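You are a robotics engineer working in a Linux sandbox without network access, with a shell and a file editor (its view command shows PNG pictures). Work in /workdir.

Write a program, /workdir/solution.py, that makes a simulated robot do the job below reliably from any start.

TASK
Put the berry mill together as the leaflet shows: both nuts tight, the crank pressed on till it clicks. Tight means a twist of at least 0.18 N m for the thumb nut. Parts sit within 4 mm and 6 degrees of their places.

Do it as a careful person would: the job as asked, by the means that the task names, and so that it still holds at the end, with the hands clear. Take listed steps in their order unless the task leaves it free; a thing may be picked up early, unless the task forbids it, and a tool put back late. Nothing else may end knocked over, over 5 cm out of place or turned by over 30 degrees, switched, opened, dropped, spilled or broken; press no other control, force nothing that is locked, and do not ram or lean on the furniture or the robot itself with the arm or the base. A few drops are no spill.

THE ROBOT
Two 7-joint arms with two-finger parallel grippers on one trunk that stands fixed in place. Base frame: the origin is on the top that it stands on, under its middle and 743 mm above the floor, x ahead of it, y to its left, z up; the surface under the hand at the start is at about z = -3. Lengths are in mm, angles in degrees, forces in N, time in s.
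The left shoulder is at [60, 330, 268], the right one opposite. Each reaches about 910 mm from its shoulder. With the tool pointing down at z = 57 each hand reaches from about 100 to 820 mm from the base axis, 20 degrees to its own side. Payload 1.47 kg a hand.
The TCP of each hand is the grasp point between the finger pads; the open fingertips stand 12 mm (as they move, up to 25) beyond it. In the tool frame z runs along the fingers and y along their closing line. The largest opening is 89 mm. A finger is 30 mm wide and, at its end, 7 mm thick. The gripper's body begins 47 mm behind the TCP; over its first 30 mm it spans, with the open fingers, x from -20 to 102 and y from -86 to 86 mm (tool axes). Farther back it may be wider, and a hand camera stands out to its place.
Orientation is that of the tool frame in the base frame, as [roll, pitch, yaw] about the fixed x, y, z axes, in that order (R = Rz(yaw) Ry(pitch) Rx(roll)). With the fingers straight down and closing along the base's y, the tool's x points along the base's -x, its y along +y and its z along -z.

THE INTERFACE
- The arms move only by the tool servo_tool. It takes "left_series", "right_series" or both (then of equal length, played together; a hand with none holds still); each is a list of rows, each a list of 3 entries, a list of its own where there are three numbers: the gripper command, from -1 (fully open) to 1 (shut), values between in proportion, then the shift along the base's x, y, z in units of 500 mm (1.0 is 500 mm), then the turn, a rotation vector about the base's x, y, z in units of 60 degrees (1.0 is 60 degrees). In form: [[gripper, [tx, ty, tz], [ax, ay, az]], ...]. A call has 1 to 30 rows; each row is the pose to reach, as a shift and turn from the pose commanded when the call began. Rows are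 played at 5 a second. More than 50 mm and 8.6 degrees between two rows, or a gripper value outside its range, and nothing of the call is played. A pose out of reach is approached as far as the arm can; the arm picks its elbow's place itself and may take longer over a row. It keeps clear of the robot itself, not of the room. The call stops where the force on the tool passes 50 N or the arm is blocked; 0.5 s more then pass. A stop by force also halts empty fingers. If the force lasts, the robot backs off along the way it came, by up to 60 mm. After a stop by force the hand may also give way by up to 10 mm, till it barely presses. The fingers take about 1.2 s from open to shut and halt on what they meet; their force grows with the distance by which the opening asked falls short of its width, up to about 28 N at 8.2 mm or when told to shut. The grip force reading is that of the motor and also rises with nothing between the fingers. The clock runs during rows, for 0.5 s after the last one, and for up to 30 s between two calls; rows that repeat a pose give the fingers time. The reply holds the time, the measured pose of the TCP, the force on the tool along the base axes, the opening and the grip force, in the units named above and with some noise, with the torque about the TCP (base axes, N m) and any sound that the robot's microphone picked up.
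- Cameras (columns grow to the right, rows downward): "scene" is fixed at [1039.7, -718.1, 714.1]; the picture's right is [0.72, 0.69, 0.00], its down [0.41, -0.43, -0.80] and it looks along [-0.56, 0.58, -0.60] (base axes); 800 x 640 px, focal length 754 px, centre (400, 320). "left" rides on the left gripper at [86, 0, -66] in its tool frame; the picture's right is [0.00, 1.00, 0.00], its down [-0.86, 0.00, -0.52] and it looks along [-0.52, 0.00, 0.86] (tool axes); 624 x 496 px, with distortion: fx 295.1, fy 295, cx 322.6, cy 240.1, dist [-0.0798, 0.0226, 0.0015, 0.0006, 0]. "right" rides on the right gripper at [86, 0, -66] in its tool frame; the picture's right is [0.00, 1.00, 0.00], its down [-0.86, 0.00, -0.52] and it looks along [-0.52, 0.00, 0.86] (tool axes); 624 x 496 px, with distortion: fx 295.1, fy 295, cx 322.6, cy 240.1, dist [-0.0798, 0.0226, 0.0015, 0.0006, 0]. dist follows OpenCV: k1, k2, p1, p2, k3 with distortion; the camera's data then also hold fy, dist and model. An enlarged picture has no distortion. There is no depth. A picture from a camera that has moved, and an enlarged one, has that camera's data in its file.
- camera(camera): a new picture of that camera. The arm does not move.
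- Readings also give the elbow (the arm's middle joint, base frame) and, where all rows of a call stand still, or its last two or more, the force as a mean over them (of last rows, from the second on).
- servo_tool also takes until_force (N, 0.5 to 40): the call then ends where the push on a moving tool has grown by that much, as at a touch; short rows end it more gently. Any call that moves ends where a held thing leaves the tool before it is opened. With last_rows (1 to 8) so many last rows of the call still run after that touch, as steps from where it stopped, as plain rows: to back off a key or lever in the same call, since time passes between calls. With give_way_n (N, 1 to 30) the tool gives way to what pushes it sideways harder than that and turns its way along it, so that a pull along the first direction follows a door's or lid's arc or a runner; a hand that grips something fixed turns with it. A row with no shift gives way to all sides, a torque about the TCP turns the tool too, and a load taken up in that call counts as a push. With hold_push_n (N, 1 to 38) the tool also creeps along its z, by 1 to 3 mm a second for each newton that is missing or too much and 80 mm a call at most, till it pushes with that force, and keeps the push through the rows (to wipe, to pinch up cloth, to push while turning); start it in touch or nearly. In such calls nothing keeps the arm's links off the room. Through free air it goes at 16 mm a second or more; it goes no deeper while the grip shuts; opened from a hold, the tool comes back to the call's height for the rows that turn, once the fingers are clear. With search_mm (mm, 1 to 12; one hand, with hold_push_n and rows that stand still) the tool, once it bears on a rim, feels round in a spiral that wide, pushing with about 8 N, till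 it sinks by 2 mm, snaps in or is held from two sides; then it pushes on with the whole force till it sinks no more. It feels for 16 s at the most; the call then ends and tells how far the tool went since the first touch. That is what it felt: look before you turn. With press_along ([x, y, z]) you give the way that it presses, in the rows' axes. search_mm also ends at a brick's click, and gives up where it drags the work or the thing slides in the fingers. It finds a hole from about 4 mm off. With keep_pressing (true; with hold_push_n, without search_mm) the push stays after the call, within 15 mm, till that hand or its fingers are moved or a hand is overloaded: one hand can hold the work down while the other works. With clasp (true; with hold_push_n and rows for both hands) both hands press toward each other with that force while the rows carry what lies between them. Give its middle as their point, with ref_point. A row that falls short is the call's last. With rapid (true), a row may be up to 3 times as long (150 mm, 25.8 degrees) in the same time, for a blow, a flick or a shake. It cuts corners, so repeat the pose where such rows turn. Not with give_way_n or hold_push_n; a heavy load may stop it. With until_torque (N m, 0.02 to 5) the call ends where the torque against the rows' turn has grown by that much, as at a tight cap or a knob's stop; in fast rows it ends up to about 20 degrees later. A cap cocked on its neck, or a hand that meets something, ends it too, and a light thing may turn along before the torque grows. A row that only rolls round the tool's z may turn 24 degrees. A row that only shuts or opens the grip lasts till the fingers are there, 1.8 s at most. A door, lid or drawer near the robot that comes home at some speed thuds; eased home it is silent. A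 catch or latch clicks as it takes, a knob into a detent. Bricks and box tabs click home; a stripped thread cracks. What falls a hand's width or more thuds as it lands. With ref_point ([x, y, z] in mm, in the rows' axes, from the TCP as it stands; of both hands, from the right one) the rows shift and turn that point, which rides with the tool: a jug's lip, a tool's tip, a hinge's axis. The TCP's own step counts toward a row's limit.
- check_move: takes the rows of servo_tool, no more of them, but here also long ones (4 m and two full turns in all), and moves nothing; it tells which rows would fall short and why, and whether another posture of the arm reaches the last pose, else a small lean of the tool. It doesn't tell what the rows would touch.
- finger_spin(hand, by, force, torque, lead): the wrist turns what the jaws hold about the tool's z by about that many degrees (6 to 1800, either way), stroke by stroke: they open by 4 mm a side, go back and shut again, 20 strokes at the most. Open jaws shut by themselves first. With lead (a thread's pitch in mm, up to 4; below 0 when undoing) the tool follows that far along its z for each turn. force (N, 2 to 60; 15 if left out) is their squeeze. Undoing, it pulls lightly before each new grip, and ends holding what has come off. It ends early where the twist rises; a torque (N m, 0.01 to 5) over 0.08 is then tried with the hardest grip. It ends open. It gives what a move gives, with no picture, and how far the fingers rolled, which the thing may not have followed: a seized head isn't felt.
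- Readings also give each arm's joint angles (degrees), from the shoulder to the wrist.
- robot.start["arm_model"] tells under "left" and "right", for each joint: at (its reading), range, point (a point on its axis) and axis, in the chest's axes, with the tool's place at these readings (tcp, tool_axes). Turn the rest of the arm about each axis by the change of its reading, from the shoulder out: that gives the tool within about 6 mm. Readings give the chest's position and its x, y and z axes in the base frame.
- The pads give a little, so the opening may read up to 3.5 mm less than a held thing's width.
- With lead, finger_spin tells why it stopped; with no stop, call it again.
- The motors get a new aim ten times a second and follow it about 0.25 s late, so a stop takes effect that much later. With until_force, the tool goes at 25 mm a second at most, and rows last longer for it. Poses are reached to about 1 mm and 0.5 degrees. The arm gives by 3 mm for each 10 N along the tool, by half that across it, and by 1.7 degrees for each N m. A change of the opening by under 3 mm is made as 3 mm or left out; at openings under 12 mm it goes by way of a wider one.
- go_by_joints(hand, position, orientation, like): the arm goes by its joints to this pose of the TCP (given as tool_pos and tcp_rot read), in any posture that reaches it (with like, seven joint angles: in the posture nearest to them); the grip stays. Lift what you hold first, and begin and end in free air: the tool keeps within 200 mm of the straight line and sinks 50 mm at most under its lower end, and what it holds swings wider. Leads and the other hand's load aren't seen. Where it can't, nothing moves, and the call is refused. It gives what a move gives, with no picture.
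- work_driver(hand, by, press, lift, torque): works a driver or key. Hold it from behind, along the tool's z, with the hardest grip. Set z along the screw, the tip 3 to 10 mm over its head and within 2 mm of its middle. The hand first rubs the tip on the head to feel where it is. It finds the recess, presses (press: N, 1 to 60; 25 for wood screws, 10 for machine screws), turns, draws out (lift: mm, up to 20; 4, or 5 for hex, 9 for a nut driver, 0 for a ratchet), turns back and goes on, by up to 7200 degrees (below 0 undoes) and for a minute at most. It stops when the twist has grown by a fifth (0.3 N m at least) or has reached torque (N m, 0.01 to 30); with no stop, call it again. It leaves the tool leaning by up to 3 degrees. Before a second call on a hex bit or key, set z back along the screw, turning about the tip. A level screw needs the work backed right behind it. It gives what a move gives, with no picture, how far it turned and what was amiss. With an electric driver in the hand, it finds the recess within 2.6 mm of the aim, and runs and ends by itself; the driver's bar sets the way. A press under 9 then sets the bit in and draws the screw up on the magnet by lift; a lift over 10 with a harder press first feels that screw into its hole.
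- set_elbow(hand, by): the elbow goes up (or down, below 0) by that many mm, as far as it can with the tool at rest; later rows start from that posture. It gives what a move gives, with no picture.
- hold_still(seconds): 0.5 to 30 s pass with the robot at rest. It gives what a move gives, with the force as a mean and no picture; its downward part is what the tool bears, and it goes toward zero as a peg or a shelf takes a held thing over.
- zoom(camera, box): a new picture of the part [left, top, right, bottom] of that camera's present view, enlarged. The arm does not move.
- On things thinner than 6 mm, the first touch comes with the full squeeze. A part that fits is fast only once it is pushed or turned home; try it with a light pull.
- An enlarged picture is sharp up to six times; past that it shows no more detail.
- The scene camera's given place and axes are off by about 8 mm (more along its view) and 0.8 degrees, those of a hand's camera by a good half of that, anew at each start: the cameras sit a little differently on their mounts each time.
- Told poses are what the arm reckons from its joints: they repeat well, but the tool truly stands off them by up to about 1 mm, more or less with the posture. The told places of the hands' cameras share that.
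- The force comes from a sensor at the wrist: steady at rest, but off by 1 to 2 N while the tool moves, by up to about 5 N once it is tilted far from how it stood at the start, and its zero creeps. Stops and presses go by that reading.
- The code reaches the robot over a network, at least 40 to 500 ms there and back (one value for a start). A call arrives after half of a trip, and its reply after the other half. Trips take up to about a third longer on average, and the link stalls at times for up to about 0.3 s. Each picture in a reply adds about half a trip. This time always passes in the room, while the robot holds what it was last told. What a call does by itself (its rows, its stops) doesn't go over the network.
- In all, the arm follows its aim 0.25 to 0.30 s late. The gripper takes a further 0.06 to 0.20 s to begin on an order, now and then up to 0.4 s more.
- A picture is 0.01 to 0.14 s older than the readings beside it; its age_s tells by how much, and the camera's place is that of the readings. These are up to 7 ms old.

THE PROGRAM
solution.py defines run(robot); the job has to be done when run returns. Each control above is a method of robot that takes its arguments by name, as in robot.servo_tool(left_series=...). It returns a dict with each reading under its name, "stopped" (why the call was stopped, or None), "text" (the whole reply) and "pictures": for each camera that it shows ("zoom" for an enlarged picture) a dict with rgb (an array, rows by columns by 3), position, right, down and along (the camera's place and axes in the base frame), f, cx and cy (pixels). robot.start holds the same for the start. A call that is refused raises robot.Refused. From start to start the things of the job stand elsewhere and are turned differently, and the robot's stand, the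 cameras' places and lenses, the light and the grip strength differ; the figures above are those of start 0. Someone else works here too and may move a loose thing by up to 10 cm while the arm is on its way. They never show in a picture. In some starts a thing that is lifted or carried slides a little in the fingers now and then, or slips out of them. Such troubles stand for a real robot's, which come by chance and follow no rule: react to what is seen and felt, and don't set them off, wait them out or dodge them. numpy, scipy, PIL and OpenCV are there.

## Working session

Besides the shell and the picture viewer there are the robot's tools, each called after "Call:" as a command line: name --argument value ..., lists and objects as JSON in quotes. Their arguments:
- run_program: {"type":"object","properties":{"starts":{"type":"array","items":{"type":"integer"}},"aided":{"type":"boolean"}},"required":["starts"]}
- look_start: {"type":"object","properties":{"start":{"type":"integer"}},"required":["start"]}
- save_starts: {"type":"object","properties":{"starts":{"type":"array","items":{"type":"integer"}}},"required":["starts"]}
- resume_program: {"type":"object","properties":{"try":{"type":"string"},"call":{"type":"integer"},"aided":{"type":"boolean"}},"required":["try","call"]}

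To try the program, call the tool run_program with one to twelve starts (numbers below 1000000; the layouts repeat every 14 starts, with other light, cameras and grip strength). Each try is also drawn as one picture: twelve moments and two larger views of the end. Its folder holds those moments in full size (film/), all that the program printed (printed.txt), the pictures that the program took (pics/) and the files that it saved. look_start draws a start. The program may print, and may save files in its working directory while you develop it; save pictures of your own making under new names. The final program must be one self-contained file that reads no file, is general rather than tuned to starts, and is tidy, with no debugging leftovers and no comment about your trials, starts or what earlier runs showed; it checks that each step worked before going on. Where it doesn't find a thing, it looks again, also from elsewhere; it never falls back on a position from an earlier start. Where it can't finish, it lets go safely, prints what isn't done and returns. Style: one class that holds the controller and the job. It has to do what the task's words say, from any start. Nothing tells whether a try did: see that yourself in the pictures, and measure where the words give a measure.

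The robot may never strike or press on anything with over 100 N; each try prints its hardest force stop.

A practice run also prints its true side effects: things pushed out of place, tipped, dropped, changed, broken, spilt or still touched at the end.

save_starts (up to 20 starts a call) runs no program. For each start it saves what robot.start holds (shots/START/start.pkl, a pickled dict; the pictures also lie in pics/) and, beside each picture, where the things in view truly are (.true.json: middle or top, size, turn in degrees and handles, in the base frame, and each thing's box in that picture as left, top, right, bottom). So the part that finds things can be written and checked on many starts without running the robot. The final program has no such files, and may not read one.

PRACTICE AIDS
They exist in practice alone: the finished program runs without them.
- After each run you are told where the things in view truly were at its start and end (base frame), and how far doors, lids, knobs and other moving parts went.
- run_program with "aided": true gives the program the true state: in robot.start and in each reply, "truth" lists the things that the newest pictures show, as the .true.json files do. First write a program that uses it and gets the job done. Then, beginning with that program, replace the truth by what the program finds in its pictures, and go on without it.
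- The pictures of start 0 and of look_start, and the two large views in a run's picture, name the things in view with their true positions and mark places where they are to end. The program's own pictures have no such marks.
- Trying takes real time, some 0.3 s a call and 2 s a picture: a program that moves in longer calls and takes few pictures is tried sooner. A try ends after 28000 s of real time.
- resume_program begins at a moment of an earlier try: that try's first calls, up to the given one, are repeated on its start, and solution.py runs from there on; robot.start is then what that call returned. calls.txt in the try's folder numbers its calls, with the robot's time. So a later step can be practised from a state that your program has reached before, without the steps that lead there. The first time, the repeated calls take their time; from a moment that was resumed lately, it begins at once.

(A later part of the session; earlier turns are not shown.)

```bash
cd /workdir && cat src/a_head.py src/b_solid.py src/c_parts.py
```

```text
"""Puts the berry mill together: pan, rollers, caps, nuts, hopper, crank.

Lengths are in mm, angles in degrees, forces in N. A pose is a 4x4 matrix.
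"""
import contextlib
import itertools
from types import SimpleNamespace

import cv2
import numpy as np
from scipy import ndimage, optimize
from scipy.sparse import csgraph
from scipy.spatial.transform import Rotation

HANDS = ("left", "right")
X, Y, Z = np.eye(3)
Record = type("Record", (SimpleNamespace,), {"__eq__": object.__eq__, "__ne__": object.__ne__,
                                             "__hash__": object.__hash__})  # compared by identity


# ------------------------------------------------------------------ poses

def pose(position=(0, 0, 0), rotation=np.eye(3)):
    result = np.eye(4)
    result[:3, :3], result[:3, 3] = rotation, position
    return result


def shift(x=0.0, y=0.0, z=0.0):
    return pose((x, y, z))


def turn(axis, angle):
    return pose(rotation=Rotation.from_rotvec(np.radians(angle) * np.asarray(axis, float)).as_matrix())


def nudge(step):
    """The pose given by a shift and a rotation vector, six numbers."""
    return pose(step[:3], Rotation.from_rotvec(step[3:], degrees=True).as_matrix())


def inverse(p):
    return pose(-p[:3, :3].T @ p[:3, 3], p[:3, :3].T)


def apply(p, points):
    return np.asarray(points, float) @ p[:3, :3].T + p[:3, 3]


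def unit(v):
    return v / np.maximum(np.linalg.norm(v, axis=-1, keepdims=True), 1e-9)


def bearing(v):
    return float(np.degrees(np.arctan2(v[1], v[0])))


def wrap(angle):
    return (angle + 180) % 360 - 180


def gap(a, b):
    """Shift and rotation vector, in the outer axes, that lead from pose a to pose b."""
    spin = Rotation.from_matrix(b[:3, :3] @ a[:3, :3].T).as_rotvec(degrees=True)
    return np.r_[b[:3, 3] - a[:3, 3], spin]


def apart(a, b):
    """Distance and angle between two poses."""
    step = gap(a, b)
    return np.linalg.norm(step[:3]), np.linalg.norm(step[3:])


def blend(a, b, share):
    step = gap(a, b) * share
    return pose(a[:3, 3] + step[:3], nudge(step)[:3, :3] @ a[:3, :3])


def moved(p, offset):
    """The pose shifted along the outer axes."""
    return pose(offset) @ p


# ----------------------------------------------------------------- solids

TABLE, RED, WOOD, BRASS, BLACK, WHITE, BLUE, STEEL, BROWN, HOLE, ROBOT = range(11)


def prism(outline, axis, low, high, stuff, smooth=False):
    """A convex outline (in the two axes that follow `axis`) drawn out from low to high."""
    outline = np.asarray(outline, float)
    ends = [np.c_[np.full(len(outline), level), outline] for level in (low, high)]
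    return Record(corners=np.roll(np.vstack(ends), axis, axis=1), stuff=stuff, smooth=smooth)


def box(x, y, z, stuff):
    return prism([(x[0], y[0]), (x[1], y[0]), (x[1], y[1]), (x[0], y[1])], 2, z[0], z[1], stuff)


def circle(radius, centre=(0, 0), sides=20):
    angle = np.arange(sides) * 2 * np.pi / sides
    return np.c_[np.cos(angle), np.sin(angle)] * radius * (1 + 3.3 / sides ** 2) + centre


def rod(axis, centre, radius, low, high, stuff, sides=20):
    return prism(circle(radius, centre, sides), axis, low, high, stuff, smooth=True)


def build(solids, scale=1.0):
    """Gathers convex solids into the arrays that ray casting and edge finding need."""
    corners, normals, levels, first, stuff, edges, faces, smooth = ([] for _ in range(8))
    for solid in solids:
        points = solid.corners * scale
        count, base, face = len(points) // 2, len(corners), len(normals)
        first.append(face)
        spans = [(i, (i + 1) % count, i + count) for i in range(count)]
        spans += [(o, o + count // 3, o + 2 * count // 3) for o in (0, count)]
        for a, b, c in spans:
            normal = unit(np.cross(points[b] - points[a], points[c] - points[a]))
            normal *= np.sign(normal @ (points[a] - points.mean(0)))
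            normals.append(normal)
            levels.append(normal @ points[a])
            stuff.append(solid.stuff)
        for i in range(count):
            a, b = base + i, base + (i + 1) % count
            edges += [(a, b), (a + count, b + count), (a, a + count)]
            faces += [(face + i, face + count), (face + i, face + count + 1),
                      (face + i, face + (i - 1) % count)]
            smooth += [False, False, solid.smooth]
        corners.extend(points)
    corners = np.array(corners)
    lows, highs = (np.array([end(solid.corners, 0) for solid in solids]) * scale for end in (np.min, np.max))
    middle = (corners.min(0) + corners.max(0)) / 2
    return Record(corners=corners, normals=np.array(normals), levels=np.array(levels),
                  first=np.array(first), stuff=np.array(stuff), edges=np.array(edges),
                  faces=np.array(faces), smooth=np.array(smooth), lows=lows, highs=highs, middle=middle,
                  radius=np.linalg.norm(corners - middle, axis=1).max())


def cast(bodies, origin, rays):
    """First hit of each ray on the (shape, pose) bodies: ray lengths, normals, stuffs, body numbers."""
    depth, normal = np.full(len(rays), 1e6), np.zeros((len(rays), 3))
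    stuff, owner = np.full(len(rays), TABLE), np.full(len(rays), -1)
    for number, (shape, place) in enumerate(bodies):
        start, ways = apply(inverse(place), origin), rays @ place[:3, :3]
        aside = np.linalg.norm(np.cross(unit(ways), shape.middle - start), axis=1)
        near = np.flatnonzero(aside < shape.radius)
        if not len(near):
            continue
        slope = (ways[near] @ shape.normals.T).astype(np.float32)
        slope[slope == 0] = 1e-12
        reach = (shape.levels - shape.normals @ start).astype(np.float32) / slope
        entering = np.where(slope < 0, reach, np.float32(-1e6))
        enter = np.maximum.reduceat(entering, shape.first, axis=1)
        leave = np.minimum.reduceat(np.where(slope > 0, reach, np.float32(1e6)), shape.first, axis=1)
        enter = np.where((enter < leave) & (enter > 0), enter, np.float32(1e6)).min(1)
        closer = enter < depth[near]
        face = (entering[closer] == enter[closer, None]).argmax(1)
        near = near[closer]
        depth[near], stuff[near], owner[near] = enter[closer], shape.stuff[face], number
        normal[near] = shape.normals[face] @ place[:3, :3].T
    return depth, normal, stuff, owner


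def box_distance(points, low, high):
    return np.linalg.norm(np.maximum(np.maximum(low - points, points - high), 0), axis=-1)


def body_gaps(centres, radii, bodies, enough=40.0):
    """Least gap, up to `enough`, between each of n sets of balls and the (shape, pose) bodies."""
    points, radii = centres.reshape(-1, 3), np.tile(radii, len(centres))
    gaps = np.full(len(points), enough)
    for shape, place in bodies:
        local = (points - place[:3, 3]) @ place[:3, :3]
        near = np.flatnonzero(box_distance(local, shape.lows.min(0), shape.highs.max(0)) - radii < gaps)
        for some in np.array_split(near, len(near) // 4000 + 1) if len(near) else ():
            planes = np.maximum.reduceat(local[some] @ shape.normals.T - shape.levels, shape.first, axis=1)
            boxes = box_distance(local[some, None], shape.lows, shape.highs)
            distance = np.where(planes < 0, planes, np.maximum(planes, boxes)).min(1)
            gaps[some] = np.minimum(gaps[some], distance - radii[some])
    return gaps.reshape(centres.shape[:2]).min(1)


def ball_gaps(centres, radii, others, other_radii):
    """Least gap between each of n sets of balls and other balls (one set, or one for each)."""
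    squares = ((centres ** 2).sum(-1)[..., None] - 2 * centres @ others.swapaxes(-1, -2)
               + (others ** 2).sum(-1)[..., None, :])
    return (np.sqrt(np.maximum(squares, 0)) - radii[:, None] - other_radii).min((1, 2))


def bottom(shape, place):
    return apply(place, shape.corners)[:, 2].min()


def skin(shape, spacing=22.0):
    """Points along the edges of a shape, about `spacing` apart."""
    ends = shape.corners[shape.edges]
    points = np.vstack([np.linspace(a, b, int(np.linalg.norm(a - b) / spacing) + 2) for a, b in ends])
    points = points[np.argsort(-np.linalg.norm(points - shape.middle, axis=1))]
    return points[np.unique(np.round(points / spacing * 1.5), axis=0, return_index=True)[1]]


# ------------------------------------------------------------------ parts
# Sizes are those of a mill with a 200 mm base; the common scale is measured at run time.
# The frame's x runs along the shafts toward the crank, and the pan enters from its -y.

USUAL_SCALE = 0.96
POST_HEIGHT = 121.4
FRAME_MARKS = [box((-40, 40), (60.5, 68), (12.5, 23), BROWN), box((-80, -76), (-33.8, -13.7), (85.5, 121), RED)]


def frame_solids():
    solids = []
    for side in (-1, 1):
        wall = (48 * side, 76 * side)
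        solids += [box(wall, (-58, 58), (12.5, 93.6), RED), rod(2, (62 * side, 0), 3, POST_HEIGHT, 141.5, STEEL, 12)]
        solids += [box(wall, span, (93.6, POST_HEIGHT), RED) for span in ((-58, -27.5), (-13.9, 13.9), (27.5, 58))]
        solids += [box((76 * side, 80 * side), (-13.7, 33.8), (85.5, 121), RED),
                   box((-48, 48), (43 * side, 58 * side), (82.4, 99), RED),
                   box((-48, 48), (55 * side, 58 * side), (99, 109.2), RED)]
    return solids + [box((-100, 100), (-75, 75), (0, 12.5), BROWN)] + FRAME_MARKS


def rounded(half_x, half_y, radius):
    angle = np.radians([90 * quarter + step for quarter in range(4) for step in (0, 45, 90)])
    signs = np.repeat([(1, 1), (-1, 1), (-1, -1), (1, -1)], 3, axis=0)
    return signs * (half_x - radius, half_y - radius) + radius * np.c_[np.cos(angle), np.sin(angle)]


def pan_solids():
    outer, inner = rounded(45, 65, 7), rounded(42.5, 62.5, 4.5)
    walls = [prism([outer[i], outer[i - 1], inner[i - 1], inner[i]], 2, 0, 35, WHITE, True)
             for i in range(len(outer))]
    return walls + [prism(inner, 2, 0, 2.5, WHITE, True), box((-6.5, 6.5), (-91, -65), (16, 33), BLUE)]


def roller_solids(shaft_end, centre=(0, 0)):
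    return [rod(0, centre, 18.2, -45.1, 45.1, WOOD), rod(0, centre, 5.5, -74, shaft_end, STEEL, 12)]


def cap_solids():
    legs = [box((-12.4, 12.4), (16.1 * side, 25.9 * side), (0, 14.8), BRASS) for side in (-1, 1)]
    return legs + [box((-13.85, 13.85), (-35.65, 35.65), (14.8, 26.5), BRASS), rod(2, (0, 0), 3.6, 14.78, 26.52, BLACK, 12)]


def nut_solids():
    return [rod(2, (0, 0), 12.25, 3, 15, BLACK), rod(2, (0, 0), 9, 0, 3, BLACK),
            rod(2, (0, 0), 4.1, -0.02, 15.02, HOLE, 12)]


def hopper_solids():
    solids = []
    for s in (-1, 1):
        solids += [prism([(-51.3, 24.9), (51.3, 24.9), (86, 89.5), (-86, 89.5)], 0, 38 * s, 46 * s, WOOD),
                   prism([(44.4 * s, 24.9), (51.3 * s, 24.9), (86 * s, 89.5), (77.6 * s, 89.5)], 0, -38, 38, WOOD),
                   box((-46, 46), (44.4 * s, 52.8 * s), (0, 24.9), WOOD)]
    return solids


def crank_solids():
    return [rod(0, (0, 0), 10.8, 0.3, 27, RED), box((17.3, 27), (-5.4, 5.4), (-70.3, -9), RED),
            rod(0, (0, -63.4), 10.8, 27.3, 85.3, WOOD)]


def cradle_solids():
    return [box((-50, 50), (-65, 65), (0, 7.8), BROWN)]


def leaflet_solids():
    return [prism([(-96, 0), (-92, 0), (49, 265), (45, 265)], 0, -210, 210, WHITE),
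            box((-210, 210), (-92, 96), (0, 2), WHITE)]


def grips(centres, closing, approach, width, depths, tilts, cost=0.0, low=False):
    """Ways to hold a part: the fingertips pass each centre by a depth, tilted about the closing line.
    A low part is held by the pads' lower corners, which keeps tilted fingers off the table."""
    closing, approach = unit(np.array(closing, float)), unit(np.array(approach, float))
    found = []
    for centre, depth, tilt, side in itertools.product(centres, depths, tilts, (1, -1)):
        along = turn(closing, tilt)[:3, :3] @ approach
        tips = np.array(centre) + depth * along - 12 * low * (approach - (approach @ along) * along)
        found.append(Record(rotation=np.c_[np.cross(side * closing, along), side * closing, along], width=width,
                            tips=tips, cost=cost + (depths[0] - depth) / 8))
    return found


def kind(name, solids, grips=(), pinches=(), faces=((-Z, 0),), twins=(0,), seats=(), way=(), feel=4.0,
         search=0.0, after=(), play=(3.3, 3.3, 0.7, 0.3, 0.3, 4.5), marks=()):
    """A kind of thing.

    grips, pinches: ways to hold it for fitting, and further ways that serve to move it or turn it over.
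    faces: the sides that it can lie on, each with the number of flips that it needs before fitting.
    twins: turns about its z that leave it the same.
    seats, way: its places in the frame, and the offsets by which it comes there.
    feel, search: how far past the way's end the hand feels for the seat, and with what push it gropes for it.
    after: moves in the tool's frame that the hand must be able to make there.
    play: how far it may be off its seat, along and about the seat's axes.
    marks: the solids that tell it from itself turned about.
    """
    return Record(name=name, solids=solids, grips=list(grips), pinches=list(grips) + list(pinches), faces=faces,
                  twins=twins, seats=list(seats), way=list(way), feel=feel, search=search, after=list(after),
                  play=np.array(play), marks=marks)


def roller(name, shaft_end, slot, drop, **more):
    return kind(name, roller_solids(shaft_end), grips([(0, 0, 0)], Y, -Z, 38, (7,), FAN[:5]),
                grips([(0, 0, 0)], Y, -Z, 38, (5,), FAN[5:])
                + grips([(x, 0, 0) for x in (-20, 0, 20)], Y, -Z, 38, (2,), FAN[:5], 1.5),
                seats=[shift(0, slot, 99.6)], way=[(0, 0, 85), (0, 0, 45), (0, 0, drop)], feel=0.0, **more)


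FAN = (0, 15, -15, 30, -30, 45, -45)
FAR = (30, -30, 45, -45, 60, -60, 70, -70)
ROUND = range(-180, 180, 15)
LEAN = np.array([0, -34.7, -64.6])
SLOPE = unit(np.array([0, 89.5, -33.2]))
STROKE = 170.0
FRAME = kind("frame", frame_solids(), grips([(x, 0, POST_HEIGHT) for x in (-64, 64)], X, -Z, 32, (32,), FAN[:5]),
             marks=FRAME_MARKS)
PAN = kind("pan", pan_solids(), grips([(0, -83, 24)], X, -Z, 13, (8, 4), (0, 10, 20, 30, 40, 50, -15, -30)),
           grips([(0, -80, 24)], X, -Z, 13, (6,), ROUND, 0.5) + grips([(0, -80, 24.5)], Z, Y, 17, (6,), ROUND, 0.5)
           + grips([(x, y, 27) for x in (-43.7, 43.7) for y in (0, -35, 35)], X, -Z, 2.5, (10,), FAN, 2)
           + grips([(0, 63.7, 27)], Y, -Z, 2.5, (10,), FAN, 2),
           faces=((-Z, 0), (Y, 1), (Z, 2), (X, 2), (-X, 2)), seats=[shift(0, -4.5, 12.5)],
           way=[(0, -130, 80), (0, -130, 22), (0, -65, 22), (0, -30, 5), (0, 0, 5)], marks=pan_solids()[-1:])
SHORT_ROLLER = roller("short roller", 74, 21, 10, twins=(0, 180))
LONG_ROLLER = roller("long roller", 104, -21, 21, marks=[rod(0, (0, 0), 5.5, 80, 104, STEEL, 12)])
CAP = kind("cap", cap_solids(),
           grips([(0, 0, 21)], X, -Z, 28, (4, 0), FAN) + grips([(0, 0, 21)], Y, -Z, 72, (4, 0), FAN[:5], 1),
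           grips([(0, 0, 19)], X, -Z, 28, (3,), ROUND, 0.5) + grips([(0, 0, 20)], Y, -Z, 72, (4, 0), ROUND, 1),
           faces=((-Z, 0), (X, 1), (-X, 1), (Z, 2)), twins=(0, 180),
           seats=[shift(x, 0, 106.6) for x in (-62, 62)], way=[(0, 0, 85), (0, 0, 40), (0, 0, 0)], search=8)
NUT = kind("nut", nut_solids(), grips([(0, 0, 9)], X, -Z, 25.4, (5.5,), (0,)),
           grips([(0, 0, 9)], X, -Z, 25.4, (3,), FAR, low=True) + grips([(0, 0, 9)], X, -Z, 25.4, (3, -1), ROUND, 0.5),
           faces=((-Z, 0), (Y, 1), (Z, 2)), twins=range(0, 360, 30),
           seats=[shift(x, 0, 133.1) for x in (-62, 62)], way=[(0, 0, 70), (0, 0, 30), (0, 0, 9)], search=6,
           after=[turn(Z, share * STROKE) for share in (0.3, 0.65, 1, 0.5, 0)], play=(3.3, 3.3, 9, 0.3, 0.3, 30))
HOPPER = kind("hopper", hopper_solids(),
              grips([(42, 0, 78)], X, -Z, 8, (14,), FAN)
              + grips([(42, y, 78) for y in (-40, 40)], X, -Z, 8, (14,), FAN, 1.5)
              + grips([(0, 76, 78.5)], np.cross(X, LEAN), LEAN, 7, (14,), FAN, 1.5),
              grips([(42, 0, 36)], X, Z, 8, (14,), ROUND, 0.5) + grips([(0, 48.6, 10)], Y, Z, 8.4, (8,), ROUND, 1.5),
              faces=((-Z, 0), (X, 1), (SLOPE, 1), (Z, 2)), twins=(0, 180),
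              seats=[shift(0, 0, 100.3)], way=[(0, 0, 90), (0, 0, 50), (0, 0, 0)], search=5)
CRANK = kind("crank", crank_solids(),
             [grip for side in (Y, -Y) for grip in grips([(48, 0, -63.4)], Z, side, 22, (7, 4), FAN, low=True)],
             [grip for side in (Y, -Y) for grip in grips([(22.1, 0, -36)], X, side, 9.7, (4,), (0, *FAR), 0.5, True)
              + grips([(51.3, 0, -63.4)], X, side, 68.7, (4,), (0, *FAR), 1, True)],
             faces=((Y, 0), (-Y, 0)), seats=[shift(82, -21, 99.6) @ turn(X, angle) for angle in range(-90, 91, 15)],
             way=[(60, 0, 60), (45, 0, 0), (28, 0, 0), (0, 0, 0)], search=5, play=(13, 0.7, 0.7, 20, 9, 5))
FULL_CRADLE = kind("rollers", roller_solids(104, (-34.3, 26.8)) + roller_solids(74, (38, 26.8)) + cradle_solids(),
                   marks=[rod(0, (-34.3, 26.8), 5.5, 80, 104, STEEL, 12)])
CRADLE = kind("cradle", cradle_solids(), twins=(0, 180))
IN_CRADLE = [(CRADLE, np.eye(4)), (LONG_ROLLER, shift(0, -34.3, 26.8)), (SHORT_ROLLER, shift(0, 38, 26.8))]
LEAFLET = kind("leaflet", leaflet_solids())
STEPS = [(PAN, PAN.seats), (SHORT_ROLLER, SHORT_ROLLER.seats), (LONG_ROLLER, LONG_ROLLER.seats),
         (CAP, CAP.seats[:1]), (CAP, CAP.seats[1:]), (NUT, NUT.seats[:1]), (NUT, NUT.seats[1:]),
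         (HOPPER, HOPPER.seats), (CRANK, CRANK.seats)]
WORK_SPACE = [box((-135, 190), (-100, 100), (0, 100), ROBOT), box((-65, 65), (-280, 0), (0, 100), ROBOT)]
PRINTED = {44: (-107, 85), 120: (-154, -51, 51, 154), 196: (-154, -51, 51, 154)}  # its pictures, by height
```

```bash
cd /workdir && cat src/h_handle.py src/i_job.py
```

```text
    # ---------------------------------------------------------- planning
    # A way is a chain of tool poses with an opening and a cost; a way that works also has a hand and postures.

    def sized(self, p):
        """A pose given in the parts' nominal sizes, at this mill's scale."""
        return pose(p[:3, 3] * self.scale, p[:3, :3])

    def hold_of(self, grip, twin=0):
        """The tool's pose in the part's frame for a grip."""
        back = fingertip(grip.width * self.scale) * grip.rotation[:, 2]
        return turn(Z, twin) @ pose(grip.tips * self.scale - back, grip.rotation)

    def grip_in_use(self, thing):
        """The grip as the part now lies in the fingers."""
        tips = inverse(thing.hold) @ shift(z=fingertip(thing.grip.width * self.scale))
        return Record(rotation=tips[:3, :3], tips=tips[:3, 3] / self.scale, width=thing.grip.width, cost=0.0)

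    def spread(self, grip, play):
        return min(grip.width * self.scale + play, WIDEST)

    def hand_gaps(self, chains, opening, bodies, enough=10.0):
        """The room that the gripper has to spare along each chain."""
        balls = hand_balls(opening)
        gaps = body_gaps(carried(chains.reshape(-1, 4, 4), balls), 1.1 * balls[:, 3] - 0.35, bodies, enough)
        return gaps.reshape(len(chains), -1).min(1)

    def free_ways(self, hand, ways, bodies, least=0.5, partner=None):
        """Those of the ways that the hand can follow with `least` room to spare, the cheapest first."""
        clear = []
        for opening in {way.opening for way in ways}:
            some = [way for way in ways if way.opening == opening]
            chains = np.array([way.chain for way in some])
            stretch = np.linalg.norm(chains[..., :3, 3] - WRIST * chains[..., :3, 2] - shoulder(hand), axis=2).max(1)
            near = np.flatnonzero((stretch < FULL_STRETCH) & (chains[..., 2, 2].max(1) < 0.3))
            for i, room in zip(near, self.hand_gaps(chains[near], opening, bodies, least + 8) if len(near) else ()):
                if room > least:
                    lean, cramp = 1 + chains[i, :, 2, 2].max(), np.clip(150 - chains[i, :, 0, 3].min(), 0, 120)
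                    some[i].cost += (least + 8 - room) / 16 + 2.5 * lean + cramp / 40
                    clear.append(some[i])
        if not clear:
            return []
        costs, postures = self.postures(hand, np.array([way.chain for way in clear]), bodies, partner)
        for way, cost, joints in zip(clear, costs, postures):
            way.cost, way.joints, way.hand = way.cost + cost, joints, hand
        return cheapest(way for way in clear if np.isfinite(way.cost))

    def ways_to_take(self, hand, thing, place, grips, without=(), after=()):
        """Ways to the thing at a place and off with it: as the hand came, or out of the frame as the part went in."""
        kind, ways = thing.kind, []
        corners = apply(inverse(self.frame.place) @ place, thing.shape.corners) / self.scale
        in_frame = (np.abs(corners[:, :2]) < (97, 72)).all(1).any()
        exits = np.subtract(kind.way[-2::-1], kind.way[-1]) @ self.frame.place[:3, :3].T
        for grip, twin in itertools.product(grips, kind.twins):
            at = place @ self.hold_of(grip, twin)
            cost = grip.cost + 0.7 * thing.tried.count(grip) + 0.3 * self.parked(hand)
            for play, back, extra in ((26, 120, 0.0), (12, 120, 0.7), (12, 80, 2.0)):
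                start = moved(at @ shift(z=-back), back * max(0.8 + at[2, 2], 0) * Z)
                chain = [start, at @ shift(z=-60), at @ shift(z=-25), at] + [at @ move for move in after]
                chain += [moved(at, offset) for offset in exits] if in_frame else [moved(at, 20 * Z), start]
                ways.append(Record(thing=thing, grip=grip, chain=np.array(chain),
                                   opening=self.spread(grip, play), cost=cost + extra))
        return self.free_ways(hand, ways, self.bodies(thing, *without) + [(thing.shape, place)])

    def ways_to_put(self, hand, kind, grips, paths, bodies, after=(), least=0.5):
        """Ways to lead a part along one of the paths, each with its `places`, and to let go of it there."""
        ways = []
        for grip, twin in itertools.product(grips, kind.twins):
            hold = self.hold_of(grip, twin)
            for path in paths:
                chain = path.places @ hold
                chain = np.concatenate([chain, chain[-1] @ np.array([*after, shift(z=-60)])])
                ways.append(Record(path=path, grip=grip, twin=twin, chain=chain, opening=self.spread(grip, 5),
                                   cost=path.cost))
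        return self.free_ways(hand, ways, bodies, least)

    def ways_to_fit(self, thing, seats, mill, around, hands=HANDS, grips=None):
        """Ways to set the part into one of the seats; `mill` and `around` are bodies, the frame the first."""
        kind, points, paths = thing.kind, skin(thing.shape), []
        for seat in seats:
            places = np.array([mill[0][1] @ self.sized(shift(*offset) @ seat) for offset in kind.way])
            if body_gaps(carried(places, points), np.zeros(len(points)), around[1:]).min() > 4:
                paths.append(Record(seat=seat, places=places, cost=apart(seat, np.eye(4))[1] / 60))
        return cheapest(way for hand in hands for way in self.ways_to_put(
            hand, kind, grips or kind.grips, paths, mill + around, kind.after, -1.5 if grips else 0.5))

    def ways_to_fit_now(self, thing, seats, without=(), **choice):
        return self.ways_to_fit(thing, seats, solid(self.mill()), self.bodies(thing, *self.mill(), *without), **choice)

    def ways_to_fetch(self, thing, place, puts):
        """Ways to take the thing at a place with a hand and a grip that suit one of the ways to put it."""
        ways = []
        for hand in HANDS:
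            costs = {put.grip: put.cost for put in puts[::-1] if put.hand == hand}
            for way in self.ways_to_take(hand, thing, place, costs):
                way.cost += costs[way.grip]
                ways.append(way)
        return cheapest(ways)

    def flips(self, thing):
        """How often the thing has to be turned over before it lies as it should."""
        return min(thing.kind.faces, key=lambda face: min(
            (thing.place @ turn(Z, twin))[2, :3] @ face[0] for twin in thing.kind.twins))[1]

    def free_spots(self, thing):
        """Spots on the table with room for the thing, out of the work's way; near and roomy ones first."""
        spots = plan_grid((400, 0, self.table + 12), 9, 45.0)
        spots = spots[[inside(self.outline, spot) > thing.shape.radius + 30 for spot in spots]]
        gaps = body_gaps(spots[:, None], [thing.shape.radius], self.bodies(thing)[1:], 70.0)
        wanted = (gaps > 18) & (body_gaps(spots[:, None], [thing.shape.radius], self.keep_clear) > 0)
        costs = (np.linalg.norm(spots - thing.place[:3, 3], axis=1) / 300 - gaps / 35
                 + np.linalg.norm(spots - (400, 0, 0), axis=1) / 200)
        return spots[wanted][np.argsort(costs[wanted])]

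    def way_to_lay(self, thing, takes, puts=None, most_flips=2):
        """A way to lay the thing on the table with one of the takes' grips, if it can be so that one of the
        puts may follow; with the take as its `take`. None if there is none."""
        kind, bodies, spots = thing.kind, self.bodies(thing), self.free_spots(thing)[:45]
        takes = {(take.hand, take.grip): take for take in takes[::-1]}
        for down, flips in sorted(kind.faces, key=lambda face: face[1]):
            yaws = np.arange(0, 360 / len(kind.twins) if abs(down[2]) == 1 else 360, 30)
            handy = sorted(takes.values(), key=lambda take: take.cost - 4 * max(
                self.hold_of(take.grip, twin)[:3, 2] @ down for twin in kind.twins))
            for spot in spots if flips <= most_flips else ():
                places = [resting(thing.shape, down, yaw, spot, self.table) for yaw in yaws]
                paths = [Record(places=np.array([moved(place, lift * Z) for lift in (110, 50, 0)]), cost=0.0)
                         for place in places]
                ways = [way for hand in HANDS for way in self.ways_to_put(
                    hand, kind, [take.grip for take in handy if take.hand == hand][:12], paths, bodies)]
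                for way in ways:
                    way.take = takes[way.hand, way.grip]
                    way.cost += way.take.cost
                for path, way in reversed({way.path: way for way in cheapest(ways)[::-1]}.items()):
                    if flips or not puts or any(fetch.cost < 9 for fetch in
                                                self.ways_to_fetch(thing, path.places[-1], puts)):
                        return way
        return None

    def ways_to_press(self, site, bodies, hub=84.0):
        """Ways for one hand's shut fingers to the crank's hub, each with a `brace` for the other hand opposite."""
        def ways(hand, x, partner):
            side, found = np.sign(x), []
            for lean, tilt in itertools.product((*FAN, 60, -60), (0, 20, 40)):
                at = (site @ self.sized(shift(x, -21, 99.6)) @ turn(X, lean) @ shift(14 * side)
                      @ facing_down(90 + 90 * side, tilt) @ shift(15, 0, (2 if tilt else 9) - fingertip(0)))
                found.append(Record(chain=np.array([at @ shift(z=-90), at]), opening=0.0, cost=tilt / 40))
            return self.free_ways(hand, found, bodies, partner=partner)

        pushes = []
        for hand in HANDS:
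            for push in ways(hand, hub + 27, column(other(hand)))[:3]:
                for brace in ways(other(hand), -80, self.figure(hand, push.joints[-1]))[:1]:
                    push.brace, push.cost = brace, max(push.cost, brace.cost)
                    pushes.append(push)
        return cheapest(pushes)

    # ----------------------------------------------- taking and putting

    def follow(self, way, slack):
        """Shifts a way onto its thing as that is seen now; breaks off if it has moved too far for that."""
        before = way.thing.place
        self.sight(way.hand, way.thing, slack)
        if max(apart(before, way.thing.place)) > 2 * slack:
            raise RuntimeError(f"the {way.thing.kind.name} has been moved")
        way.chain = way.thing.place @ inverse(before) @ way.chain

    def reach_for(self, way):
        """From the start of a way, closes the fingers on its thing."""
        hand, thing = way.hand, way.thing
        self.check_neighbours(hand)
        self.follow(way, 7.0)
        self.way_out[hand] = [way.chain[0]]
        self.glide(hand, way.chain[1])
        self.follow(way, 3.0)
        self.way_out[hand] = [way.chain[1], way.chain[0]]
        if self.glide(hand, way.chain[3], until_force=8):
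            thing.tried.append(way.grip)
            self.miss(thing, "stopped the open fingers")
        self.follow(way, 2.5)
        self.set_grip(hand, 0)
        thing.tried.append(way.grip)
        if not -4.5 < self.width(hand) - way.grip.width * self.scale < 2.5:
            self.set_grip(hand, way.opening)
            self.miss(thing, "is not between the fingers as it should be")

    def take(self, ways):
        """Picks up a part by one of the ways; returns the hand."""
        way = self.begin(ways)
        hand, thing = way.hand, way.thing
        self.reach_for(way)
        thing.grip, thing.hold = way.grip, inverse(self.hold_of(way.grip))
        self.load[hand], self.way_out[hand] = thing, list(way.chain[4:])
        if self.glide(hand, way.chain[4], until_force=9):
            self.release(hand)
            if thing.kind is NUT and thing.seats:
                self.note_seated(thing)
            raise RuntimeError(f"the {thing.kind.name} is stuck")
        self.withdraw(hand)
        self.check_hold(hand)
        return hand

    def release(self, hand):
        """Opens the fingers as far as there is room and draws them off the part."""
        thing, chain = self.load[hand], np.array([[self.aim[hand], self.aim[hand] @ shift(z=-25)]])
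        roomy = [play for play in (16, 10) if self.hand_gaps(chain, self.spread(thing.grip, play), self.bodies()) > 1]
        self.load[hand], self.way_out[hand] = None, [self.aim[hand] @ shift(z=-60)]
        self.set_grip(hand, self.spread(thing.grip, max(roomy, default=5)))
        self.withdraw(hand)

    def lay(self, way):
        """Sets the held part on the table."""
        hand, thing = self.begin([way]).hand, self.load[way.hand]
        goal = way.path.places[-1] @ turn(Z, way.twin)
        at = goal @ inverse(thing.hold)
        self.way_out[hand] = [way.chain[0]]
        self.glide(hand, moved(at, 60 * Z))
        if not self.touch(hand, moved(at, 8 * Z), force=4):
            self.touch(hand, moved(at, -5 * Z), speed=12)
        self.release(hand)
        thing.place = goal
        self.sight(hand, thing, 6.0)

    def set_down(self, hand):
        """Frees a hand of what it holds."""
        thing = self.load[hand]
        self.feel_hold(hand)
        way = self.way_to_lay(thing, [Record(hand=hand, grip=self.grip_in_use(thing), cost=0.0),
                                      Record(hand=hand, grip=thing.grip, cost=5.0)])
        if way is None:
            raise RuntimeError(f"there is no place to set the {thing.kind.name} down")
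        self.lay(way)

    def lower(self, hand):
        """Where no better way is left: lowers what the hand holds till it rests on something, and lets go."""
        if self.load[hand]:
            self.touch(hand, moved(self.aim[hand], (self.table - self.aim[hand][2, 3]) * Z), force=4)
            self.release(hand)

    def relay(self, thing, puts=None):
        """Lays a loose thing in a better place or on a better side; tells whether there is a way to do that."""
        flips = self.flips(thing)
        takes = cheapest(way for hand in HANDS for way in self.ways_to_take(
            hand, thing, thing.place, thing.kind.pinches))
        way = self.way_to_lay(thing, takes, puts, max(flips - 1, 0)) or self.way_to_lay(thing, takes, None, flips)
        if way is None:
            return False
        self.take([way.take])
        self.lay(way)
        return True

    # ------------------------------------------------ a site for the frame

    def strain(self, site, limit):
        """The cost of the hardest step with the frame at the site; inf if that is over the limit."""
        around = self.room + solid(thing for thing in self.things if thing.kind in dict(IN_CRADLE))
        parts = [next(thing for thing in self.things if thing.kind is kind) for kind, _ in STEPS]
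        mill = [(self.frame.shape, site)] + [
            (part.shape, site @ self.sized(seats[len(seats) // 2])) for part, (_, seats) in zip(parts, STEPS)]
        hardest = 0.0
        for step in (0, *range(len(STEPS), 0, -1)):
            ways = (self.ways_to_press(site, mill + around) if step == len(STEPS)
                    else self.ways_to_fit(parts[step], STEPS[step][1], mill[:step + 1], around))
            if not ways or ways[0].cost > limit:
                return np.inf
            hardest = max(hardest, ways[0].cost)
        return hardest

    def sweep_of(self, site):
        """The frame's base at places along its way to the site."""
        base = build([box((-100, 100), (-75, 75), (0, 120), BROWN)], self.scale)
        return [(base, blend(self.frame.place, site, share)) for share in np.linspace(1, 0, 7, endpoint=False)]

    def in_the_way(self, things, bodies, room):
        return [thing for thing in things for points in [apply(thing.place, skin(thing.shape))]
                if body_gaps(points[None], np.zeros(len(points)), bodies)[0] < room]

    def choose_site(self):
        """A place to which the frame is easily drawn and where the work is easily done, or None."""
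        start, space = self.frame.place, build(WORK_SPACE, self.scale)
        fixed = self.room[1:] + solid(thing for thing in self.things if thing.kind is CRADLE)
        rim = skin(build([box((-100, 100), (-75, 75), (4, 5), BROWN)], self.scale))
        room = min(body_gaps(apply(start, rim)[None], np.zeros(len(rim)), fixed)[0] - 1, 15)
        sites = []
        for offset, yaw in itertools.product(plan_grid((0, 0, 0), 7, 50.0), range(-180, 180, 20)):
            site = moved(start @ turn(Z, yaw), offset)
            if 250 < site[0, 3] < 750 and abs(site[1, 3]) < 400 and inside(self.outline, site[:3, 3]) > 150:
                swept = self.sweep_of(site)
                if body_gaps(carried(np.array([p for _, p in swept]), rim), np.zeros(len(rim)), fixed).min() > room:
                    sites.append((np.linalg.norm(offset) / 150 + abs(yaw) / 60, swept + [(space, site)]))
        best, least, spare = None, np.inf, 40
        for effort, swept in sorted(sites, key=lambda pair: pair[0]):
            site, effort = swept[-1][1], effort + 0.5 * len(self.in_the_way(self.loose(), swept, 8))
            if spare and least - effort > 1.5:
                total = effort + self.strain(site, min(least - effort, HARDEST - 1))
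                spare -= best is not None
                if total < least:
                    best, least = site, total
            elif not spare:
                break
        return best

    def drag(self, site):
        """Draws the frame, which is too heavy to lift, toward the site by one of its walls."""
        frame, ways = self.frame, []
        distance, angle = apart(frame.place, site)
        for share, hand in itertools.product((1.0, 0.5), HANDS):
            goal = blend(frame.place, site, share * min(1, 200 / (distance + 1), 60 / (angle + 1)))
            beyond = goal @ turn(Z, np.clip(gap(frame.place, goal)[5], -8, 8))
            places = [blend(frame.place, goal, part) for part in (0, 0.25, 0.5, 0.75)] + [beyond, goal]
            options = []
            for grip in FRAME.grips:
                hold = self.hold_of(grip)
                at = frame.place @ hold
                chain = [moved(at @ shift(z=-60), 50 * Z), at @ shift(z=-60), at @ shift(z=-25), at]
                chain += [moved(place @ hold, 4 * Z) for place in places] + [goal @ hold, goal @ hold @ shift(z=-70)]
                options.append(Record(thing=frame, grip=grip, goal=goal, chain=np.array(chain),
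                                      opening=self.spread(grip, 26), cost=6 * (1 - share)))
            ways += self.free_ways(hand, options, self.bodies(frame))
        way = self.begin(cheapest(ways))
        self.reach_for(way)
        if not self.glide(way.hand, *way.chain[4:7], speed=70, wait=0):
            self.glide(way.hand, *way.chain[7:-1], speed=70)
        self.set_grip(way.hand, way.opening)
        self.way_out[way.hand] = [self.aim[way.hand] @ shift(z=-70)]
        self.place_at(frame, self.tool(way.hand) @ inverse(self.hold_of(way.grip)))
        self.withdraw(way.hand)
        self.find_again(frame)

    def place_frame(self):
        """Sees to it that the frame stands where the hands can do every step."""
        site, space = None, build(WORK_SPACE, self.scale)
        for _ in range(10):
            if self.strain(self.frame.place, HARDEST) <= HARDEST:
                self.keep_clear = [(space, self.frame.place)]
                return
            if site is None or max(apart(site, self.frame.place)) < 6:
                site = self.choose_site()
            if site is None:
                break
            self.keep_clear = self.sweep_of(site) + [(space, site)]
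            for thing in self.in_the_way(self.loose(), self.keep_clear[:-1], 14):
                if thing.kind not in dict(IN_CRADLE):
                    self.relay(thing, self.ways_to_fit(thing, thing.kind.seats, [(self.frame.shape, site)], self.room))
            self.drag(site)
        raise RuntimeError("the frame cannot be brought to a place where it can be worked on")

    # ---------------------------------------------------------- the steps

    def fetch(self, kind, seats):
        """Picks up a part of the kind so that it can be fitted, moving it or others first if need be."""
        parts = [thing for thing in self.loose() if thing.kind is kind]
        for _ in range(5):
            puts = self.ways_to_fit_now(parts[0], seats, parts)
            ways = cheapest(way for part in parts for way in self.ways_to_fetch(part, part.place, puts))
            if ways:
                return self.take(ways)
            if not (puts and any(self.relay(part, puts) for part in sorted(parts, key=self.flips))):
                self.make_room(parts[0], None if puts else seats)
        raise RuntimeError(f"the {kind.name} cannot be picked up for fitting")

    def make_room(self, part, seats):
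        """Moves away a loose thing that keeps the hands from the seats or, without seats, from the part."""
        def opens(without):
            if seats:
                return self.ways_to_fit_now(part, seats, without)
            return any(self.ways_to_take(hand, part, part.place, part.kind.pinches, without) for hand in HANDS)

        spot = (self.frame if seats else part).place[:3, 3]
        others = sorted((thing for thing in self.loose() if thing is not part),
                        key=lambda thing: np.linalg.norm(thing.place[:3, 3] - spot))
        singly = (thing for thing in others if opens([thing]))
        jointly = (thing for count, thing in enumerate(others, 1) if opens(others[:count]))
        if not any(self.relay(thing) for thing in itertools.chain(singly, jointly)):
            raise RuntimeError(f"the hands cannot get at the {part.kind.name} or its seat")

    def insert(self, hand, seats):
        """Leads the held part into one of the seats, by sight and at the last by touch."""
        thing, kind = self.load[hand], self.load[hand].kind
        way = self.begin(way for grip in (self.grip_in_use(thing), thing.grip)
                         for way in self.ways_to_fit_now(thing, seats, hands=[hand], grips=[grip]))

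        def sighted():
            self.sight(hand, self.frame, 3.0)
            self.check_hold(hand)
            return [self.frame.place @ self.sized(shift(*offset) @ way.path.seat) @ turn(Z, way.twin)
                    @ inverse(thing.hold) for offset in kind.way]

        chain = sighted()
        for _ in range(3):
            self.way_out[hand] = [chain[0]]
            self.glide(hand, chain[1], speed=70)
            chain = sighted()
            for step in range(1, len(chain) - 1):
                if self.touch(hand, chain[step], force=4):
                    break
                self.way_out[hand].insert(0, chain[step])
            else:
                if self.feel_in(hand, chain[-1], unit((chain[-1] - chain[-2])[:3, 3])):
                    return
            self.withdraw(hand)
        raise RuntimeError(f"the {kind.name} does not go into its seat")

    def feel_in(self, hand, goal, inward):
        """The last of a part's way, groping about if it stands on the seat's rim; tells whether it went in."""
        kind = self.load[hand].kind
        for push in (0, kind.search) if kind.search else (0,):
            self.touch(hand, moved(goal, kind.feel * inward), speed=12)
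            if push:
                self.glide(hand, self.aim[hand], wait=3, hold_push_n=push, search_mm=4, press_along=inward.tolist())
            if (goal - self.unloaded(hand))[:3, 3] @ inward < 3 and (kind is not NUT or self.start_thread(hand)):
                if kind is PAN:
                    self.touch(hand, moved(self.aim[hand], -10 * Z - 3 * inward), speed=8)
                    self.touch(hand, moved(self.aim[hand], 0.5 * Z + 5 * inward), speed=5)
                return True
        return False

    def start_thread(self, hand):
        """Gives the held nut half a turn on its stud; tells whether it then withstands a light pull."""
        start = self.aim[hand]
        self.glide(hand, start @ turn(Z, STROKE), speed=200, hold_push_n=3)
        self.glide(hand, self.aim[hand])
        if self.touch(hand, moved(self.aim[hand], 5 * Z), speed=8):
            return True
        self.glide(hand, moved(start, 5 * Z), speed=200)
        return False

    def put_in(self, kind, seats):
        """Sets a part of the kind into one of the seats; returns that part."""
        hand = self.fetch(kind, seats)
        part, self.load[hand].seats = self.load[hand], seats
        self.insert(hand, seats)
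        self.release(hand)
        if kind is NUT:
            self.note_seated(part)
        elif not self.check_seat(part, hand):
            raise RuntimeError(f"the {kind.name} is not in its seat")
        return part

    def tighten(self, nut):
        """Turns a nut down its stud, stroke by stroke, till it is tight on its cap."""
        way = self.begin(cheapest(way for hand in HANDS for way in self.ways_to_take(
            hand, nut, nut.place, NUT.grips, after=NUT.after)))
        self.reach_for(way)
        hand, start = way.hand, self.aim[way.hand]
        for _ in range(22):
            reply = self.call("finger_spin", hand=hand, by=STROKE, force=15, torque=NUT_TORQUE, lead=1.0)
            self.aim[hand], self.opening[hand] = self.tool(hand), self.width(hand)
            self.way_out[hand] = [self.aim[hand] @ shift(z=-60)]
            if "torque asked for" in (reply["stopped"] or ""):
                break
            start = pose((start[:3, 3] + self.aim[hand][:3, 3]) / 2, start[:3, :3])
            start[2, 3] = self.aim[hand][2, 3] - 0.2
            self.glide(hand, start @ turn(Z, STROKE / 2), start, speed=230)
        else:
            self.miss(nut, "does not get tight")
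        self.withdraw(hand)
        self.check_seat(nut, hand)
        self.note_seated(nut)
        if nut.lost or nut.seat[2, 3] > nut.seats[0][2, 3] + 4:
            raise RuntimeError("the nut is not down on its cap")

    def fit(self, kind, seats):
        """Does what is left of one of the leaflet's steps."""
        part = next((part for part in self.mill() if part.seats is seats), None) or self.put_in(kind, seats)
        if kind is NUT:
            self.tighten(part)

    def begin_press(self, pushes):
        """Brings both hands to the start of one of the pushes, in whichever order that works; returns that push."""
        for push in pushes[:3]:
            for first, second in itertools.permutations((push.brace, push)):
                with contextlib.suppress(RuntimeError):
                    self.begin([first])
                    self.begin([second], alone=False)
                    return push
        raise RuntimeError("the hands find no free way to press the crank on")

    def press_crank(self):
        """Presses the crank on till it clicks, while the other hand holds the frame from the far side."""
        crank = next(part for part in self.things if part.kind is CRANK)
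        push = self.begin_press(self.ways_to_press(self.frame.place, self.bodies(), crank.seat[0, 3]))
        brace, axis = push.brace, self.frame.place[:3, 0]
        self.heard.clear()
        for way, toward in ((brace, axis), (push, -axis)):
            self.way_out[way.hand] = [way.chain[1], way.chain[0]]
            self.glide(way.hand, way.chain[1] @ shift(z=-45))
            if self.touch(way.hand, way.chain[1], force=5):
                raise RuntimeError("the fingers do not get beside the mill")
            if not self.touch(way.hand, moved(way.chain[1], (24 + crank.kind.play[0]) * toward), speed=10):
                raise RuntimeError("the fingers do not meet the mill")
        for force in (8, 14, 20, 26, 32, 38, 38):
            if not self.clicked():
                self.glide(push.hand, self.aim[push.hand], wait=5, hold_push_n=force, press_along=(-axis).tolist())
        self.withdraw(push.hand)
        self.withdraw(brace.hand)
        if not self.clicked():
            raise RuntimeError("the crank has not clicked")

    def clicked(self):
        return any(word in sound for sound in self.heard for word in ("snap", "click"))

    # ------------------------------------------------------ the whole job

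    def free_hands(self):
        for hand in HANDS:
            self.withdraw(hand)
            if self.load[hand]:
                self.set_down(hand)

    def persist(self, step, *arguments, attempts=10):
        """Does a step; after a mishap, frees the hands, finds what was lost and tries again."""
        for _ in range(attempts):
            try:
                self.free_hands()
                for thing in self.things:
                    if thing.lost:
                        self.find_again(thing)
                return step(*arguments)
            except self.mishaps as mishap:
                print(f"Trouble: {mishap}.")
        raise RuntimeError("a step keeps failing")

    def stand_clear(self):
        """Lets go of everything, safely, and folds the arms away."""
        for hand in HANDS:
            with contextlib.suppress(*self.mishaps):
                self.free_hands()
            with contextlib.suppress(*self.mishaps):
                self.lower(hand)
        for hand in [*self.rest] * 2:
            with contextlib.suppress(*self.mishaps):
                self.make_way_for(other(hand))

    def build_mill(self):
        to_do = [f"fitting the {kind.name}" for kind, _ in STEPS] + ["pressing the crank on"]
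        try:
            self.survey()
            self.persist(self.place_frame, attempts=5)
            for kind, seats in STEPS:
                self.persist(self.fit, kind, seats)
                to_do.pop(0)
            self.persist(self.press_crank, attempts=4)
            to_do.pop(0)
        except self.mishaps as trouble:
            print(f"Giving up: {trouble}.")
        finally:
            self.stand_clear()
            print("Not done: " + ", ".join(to_do) + "." if to_do else "The mill is put together.")
```

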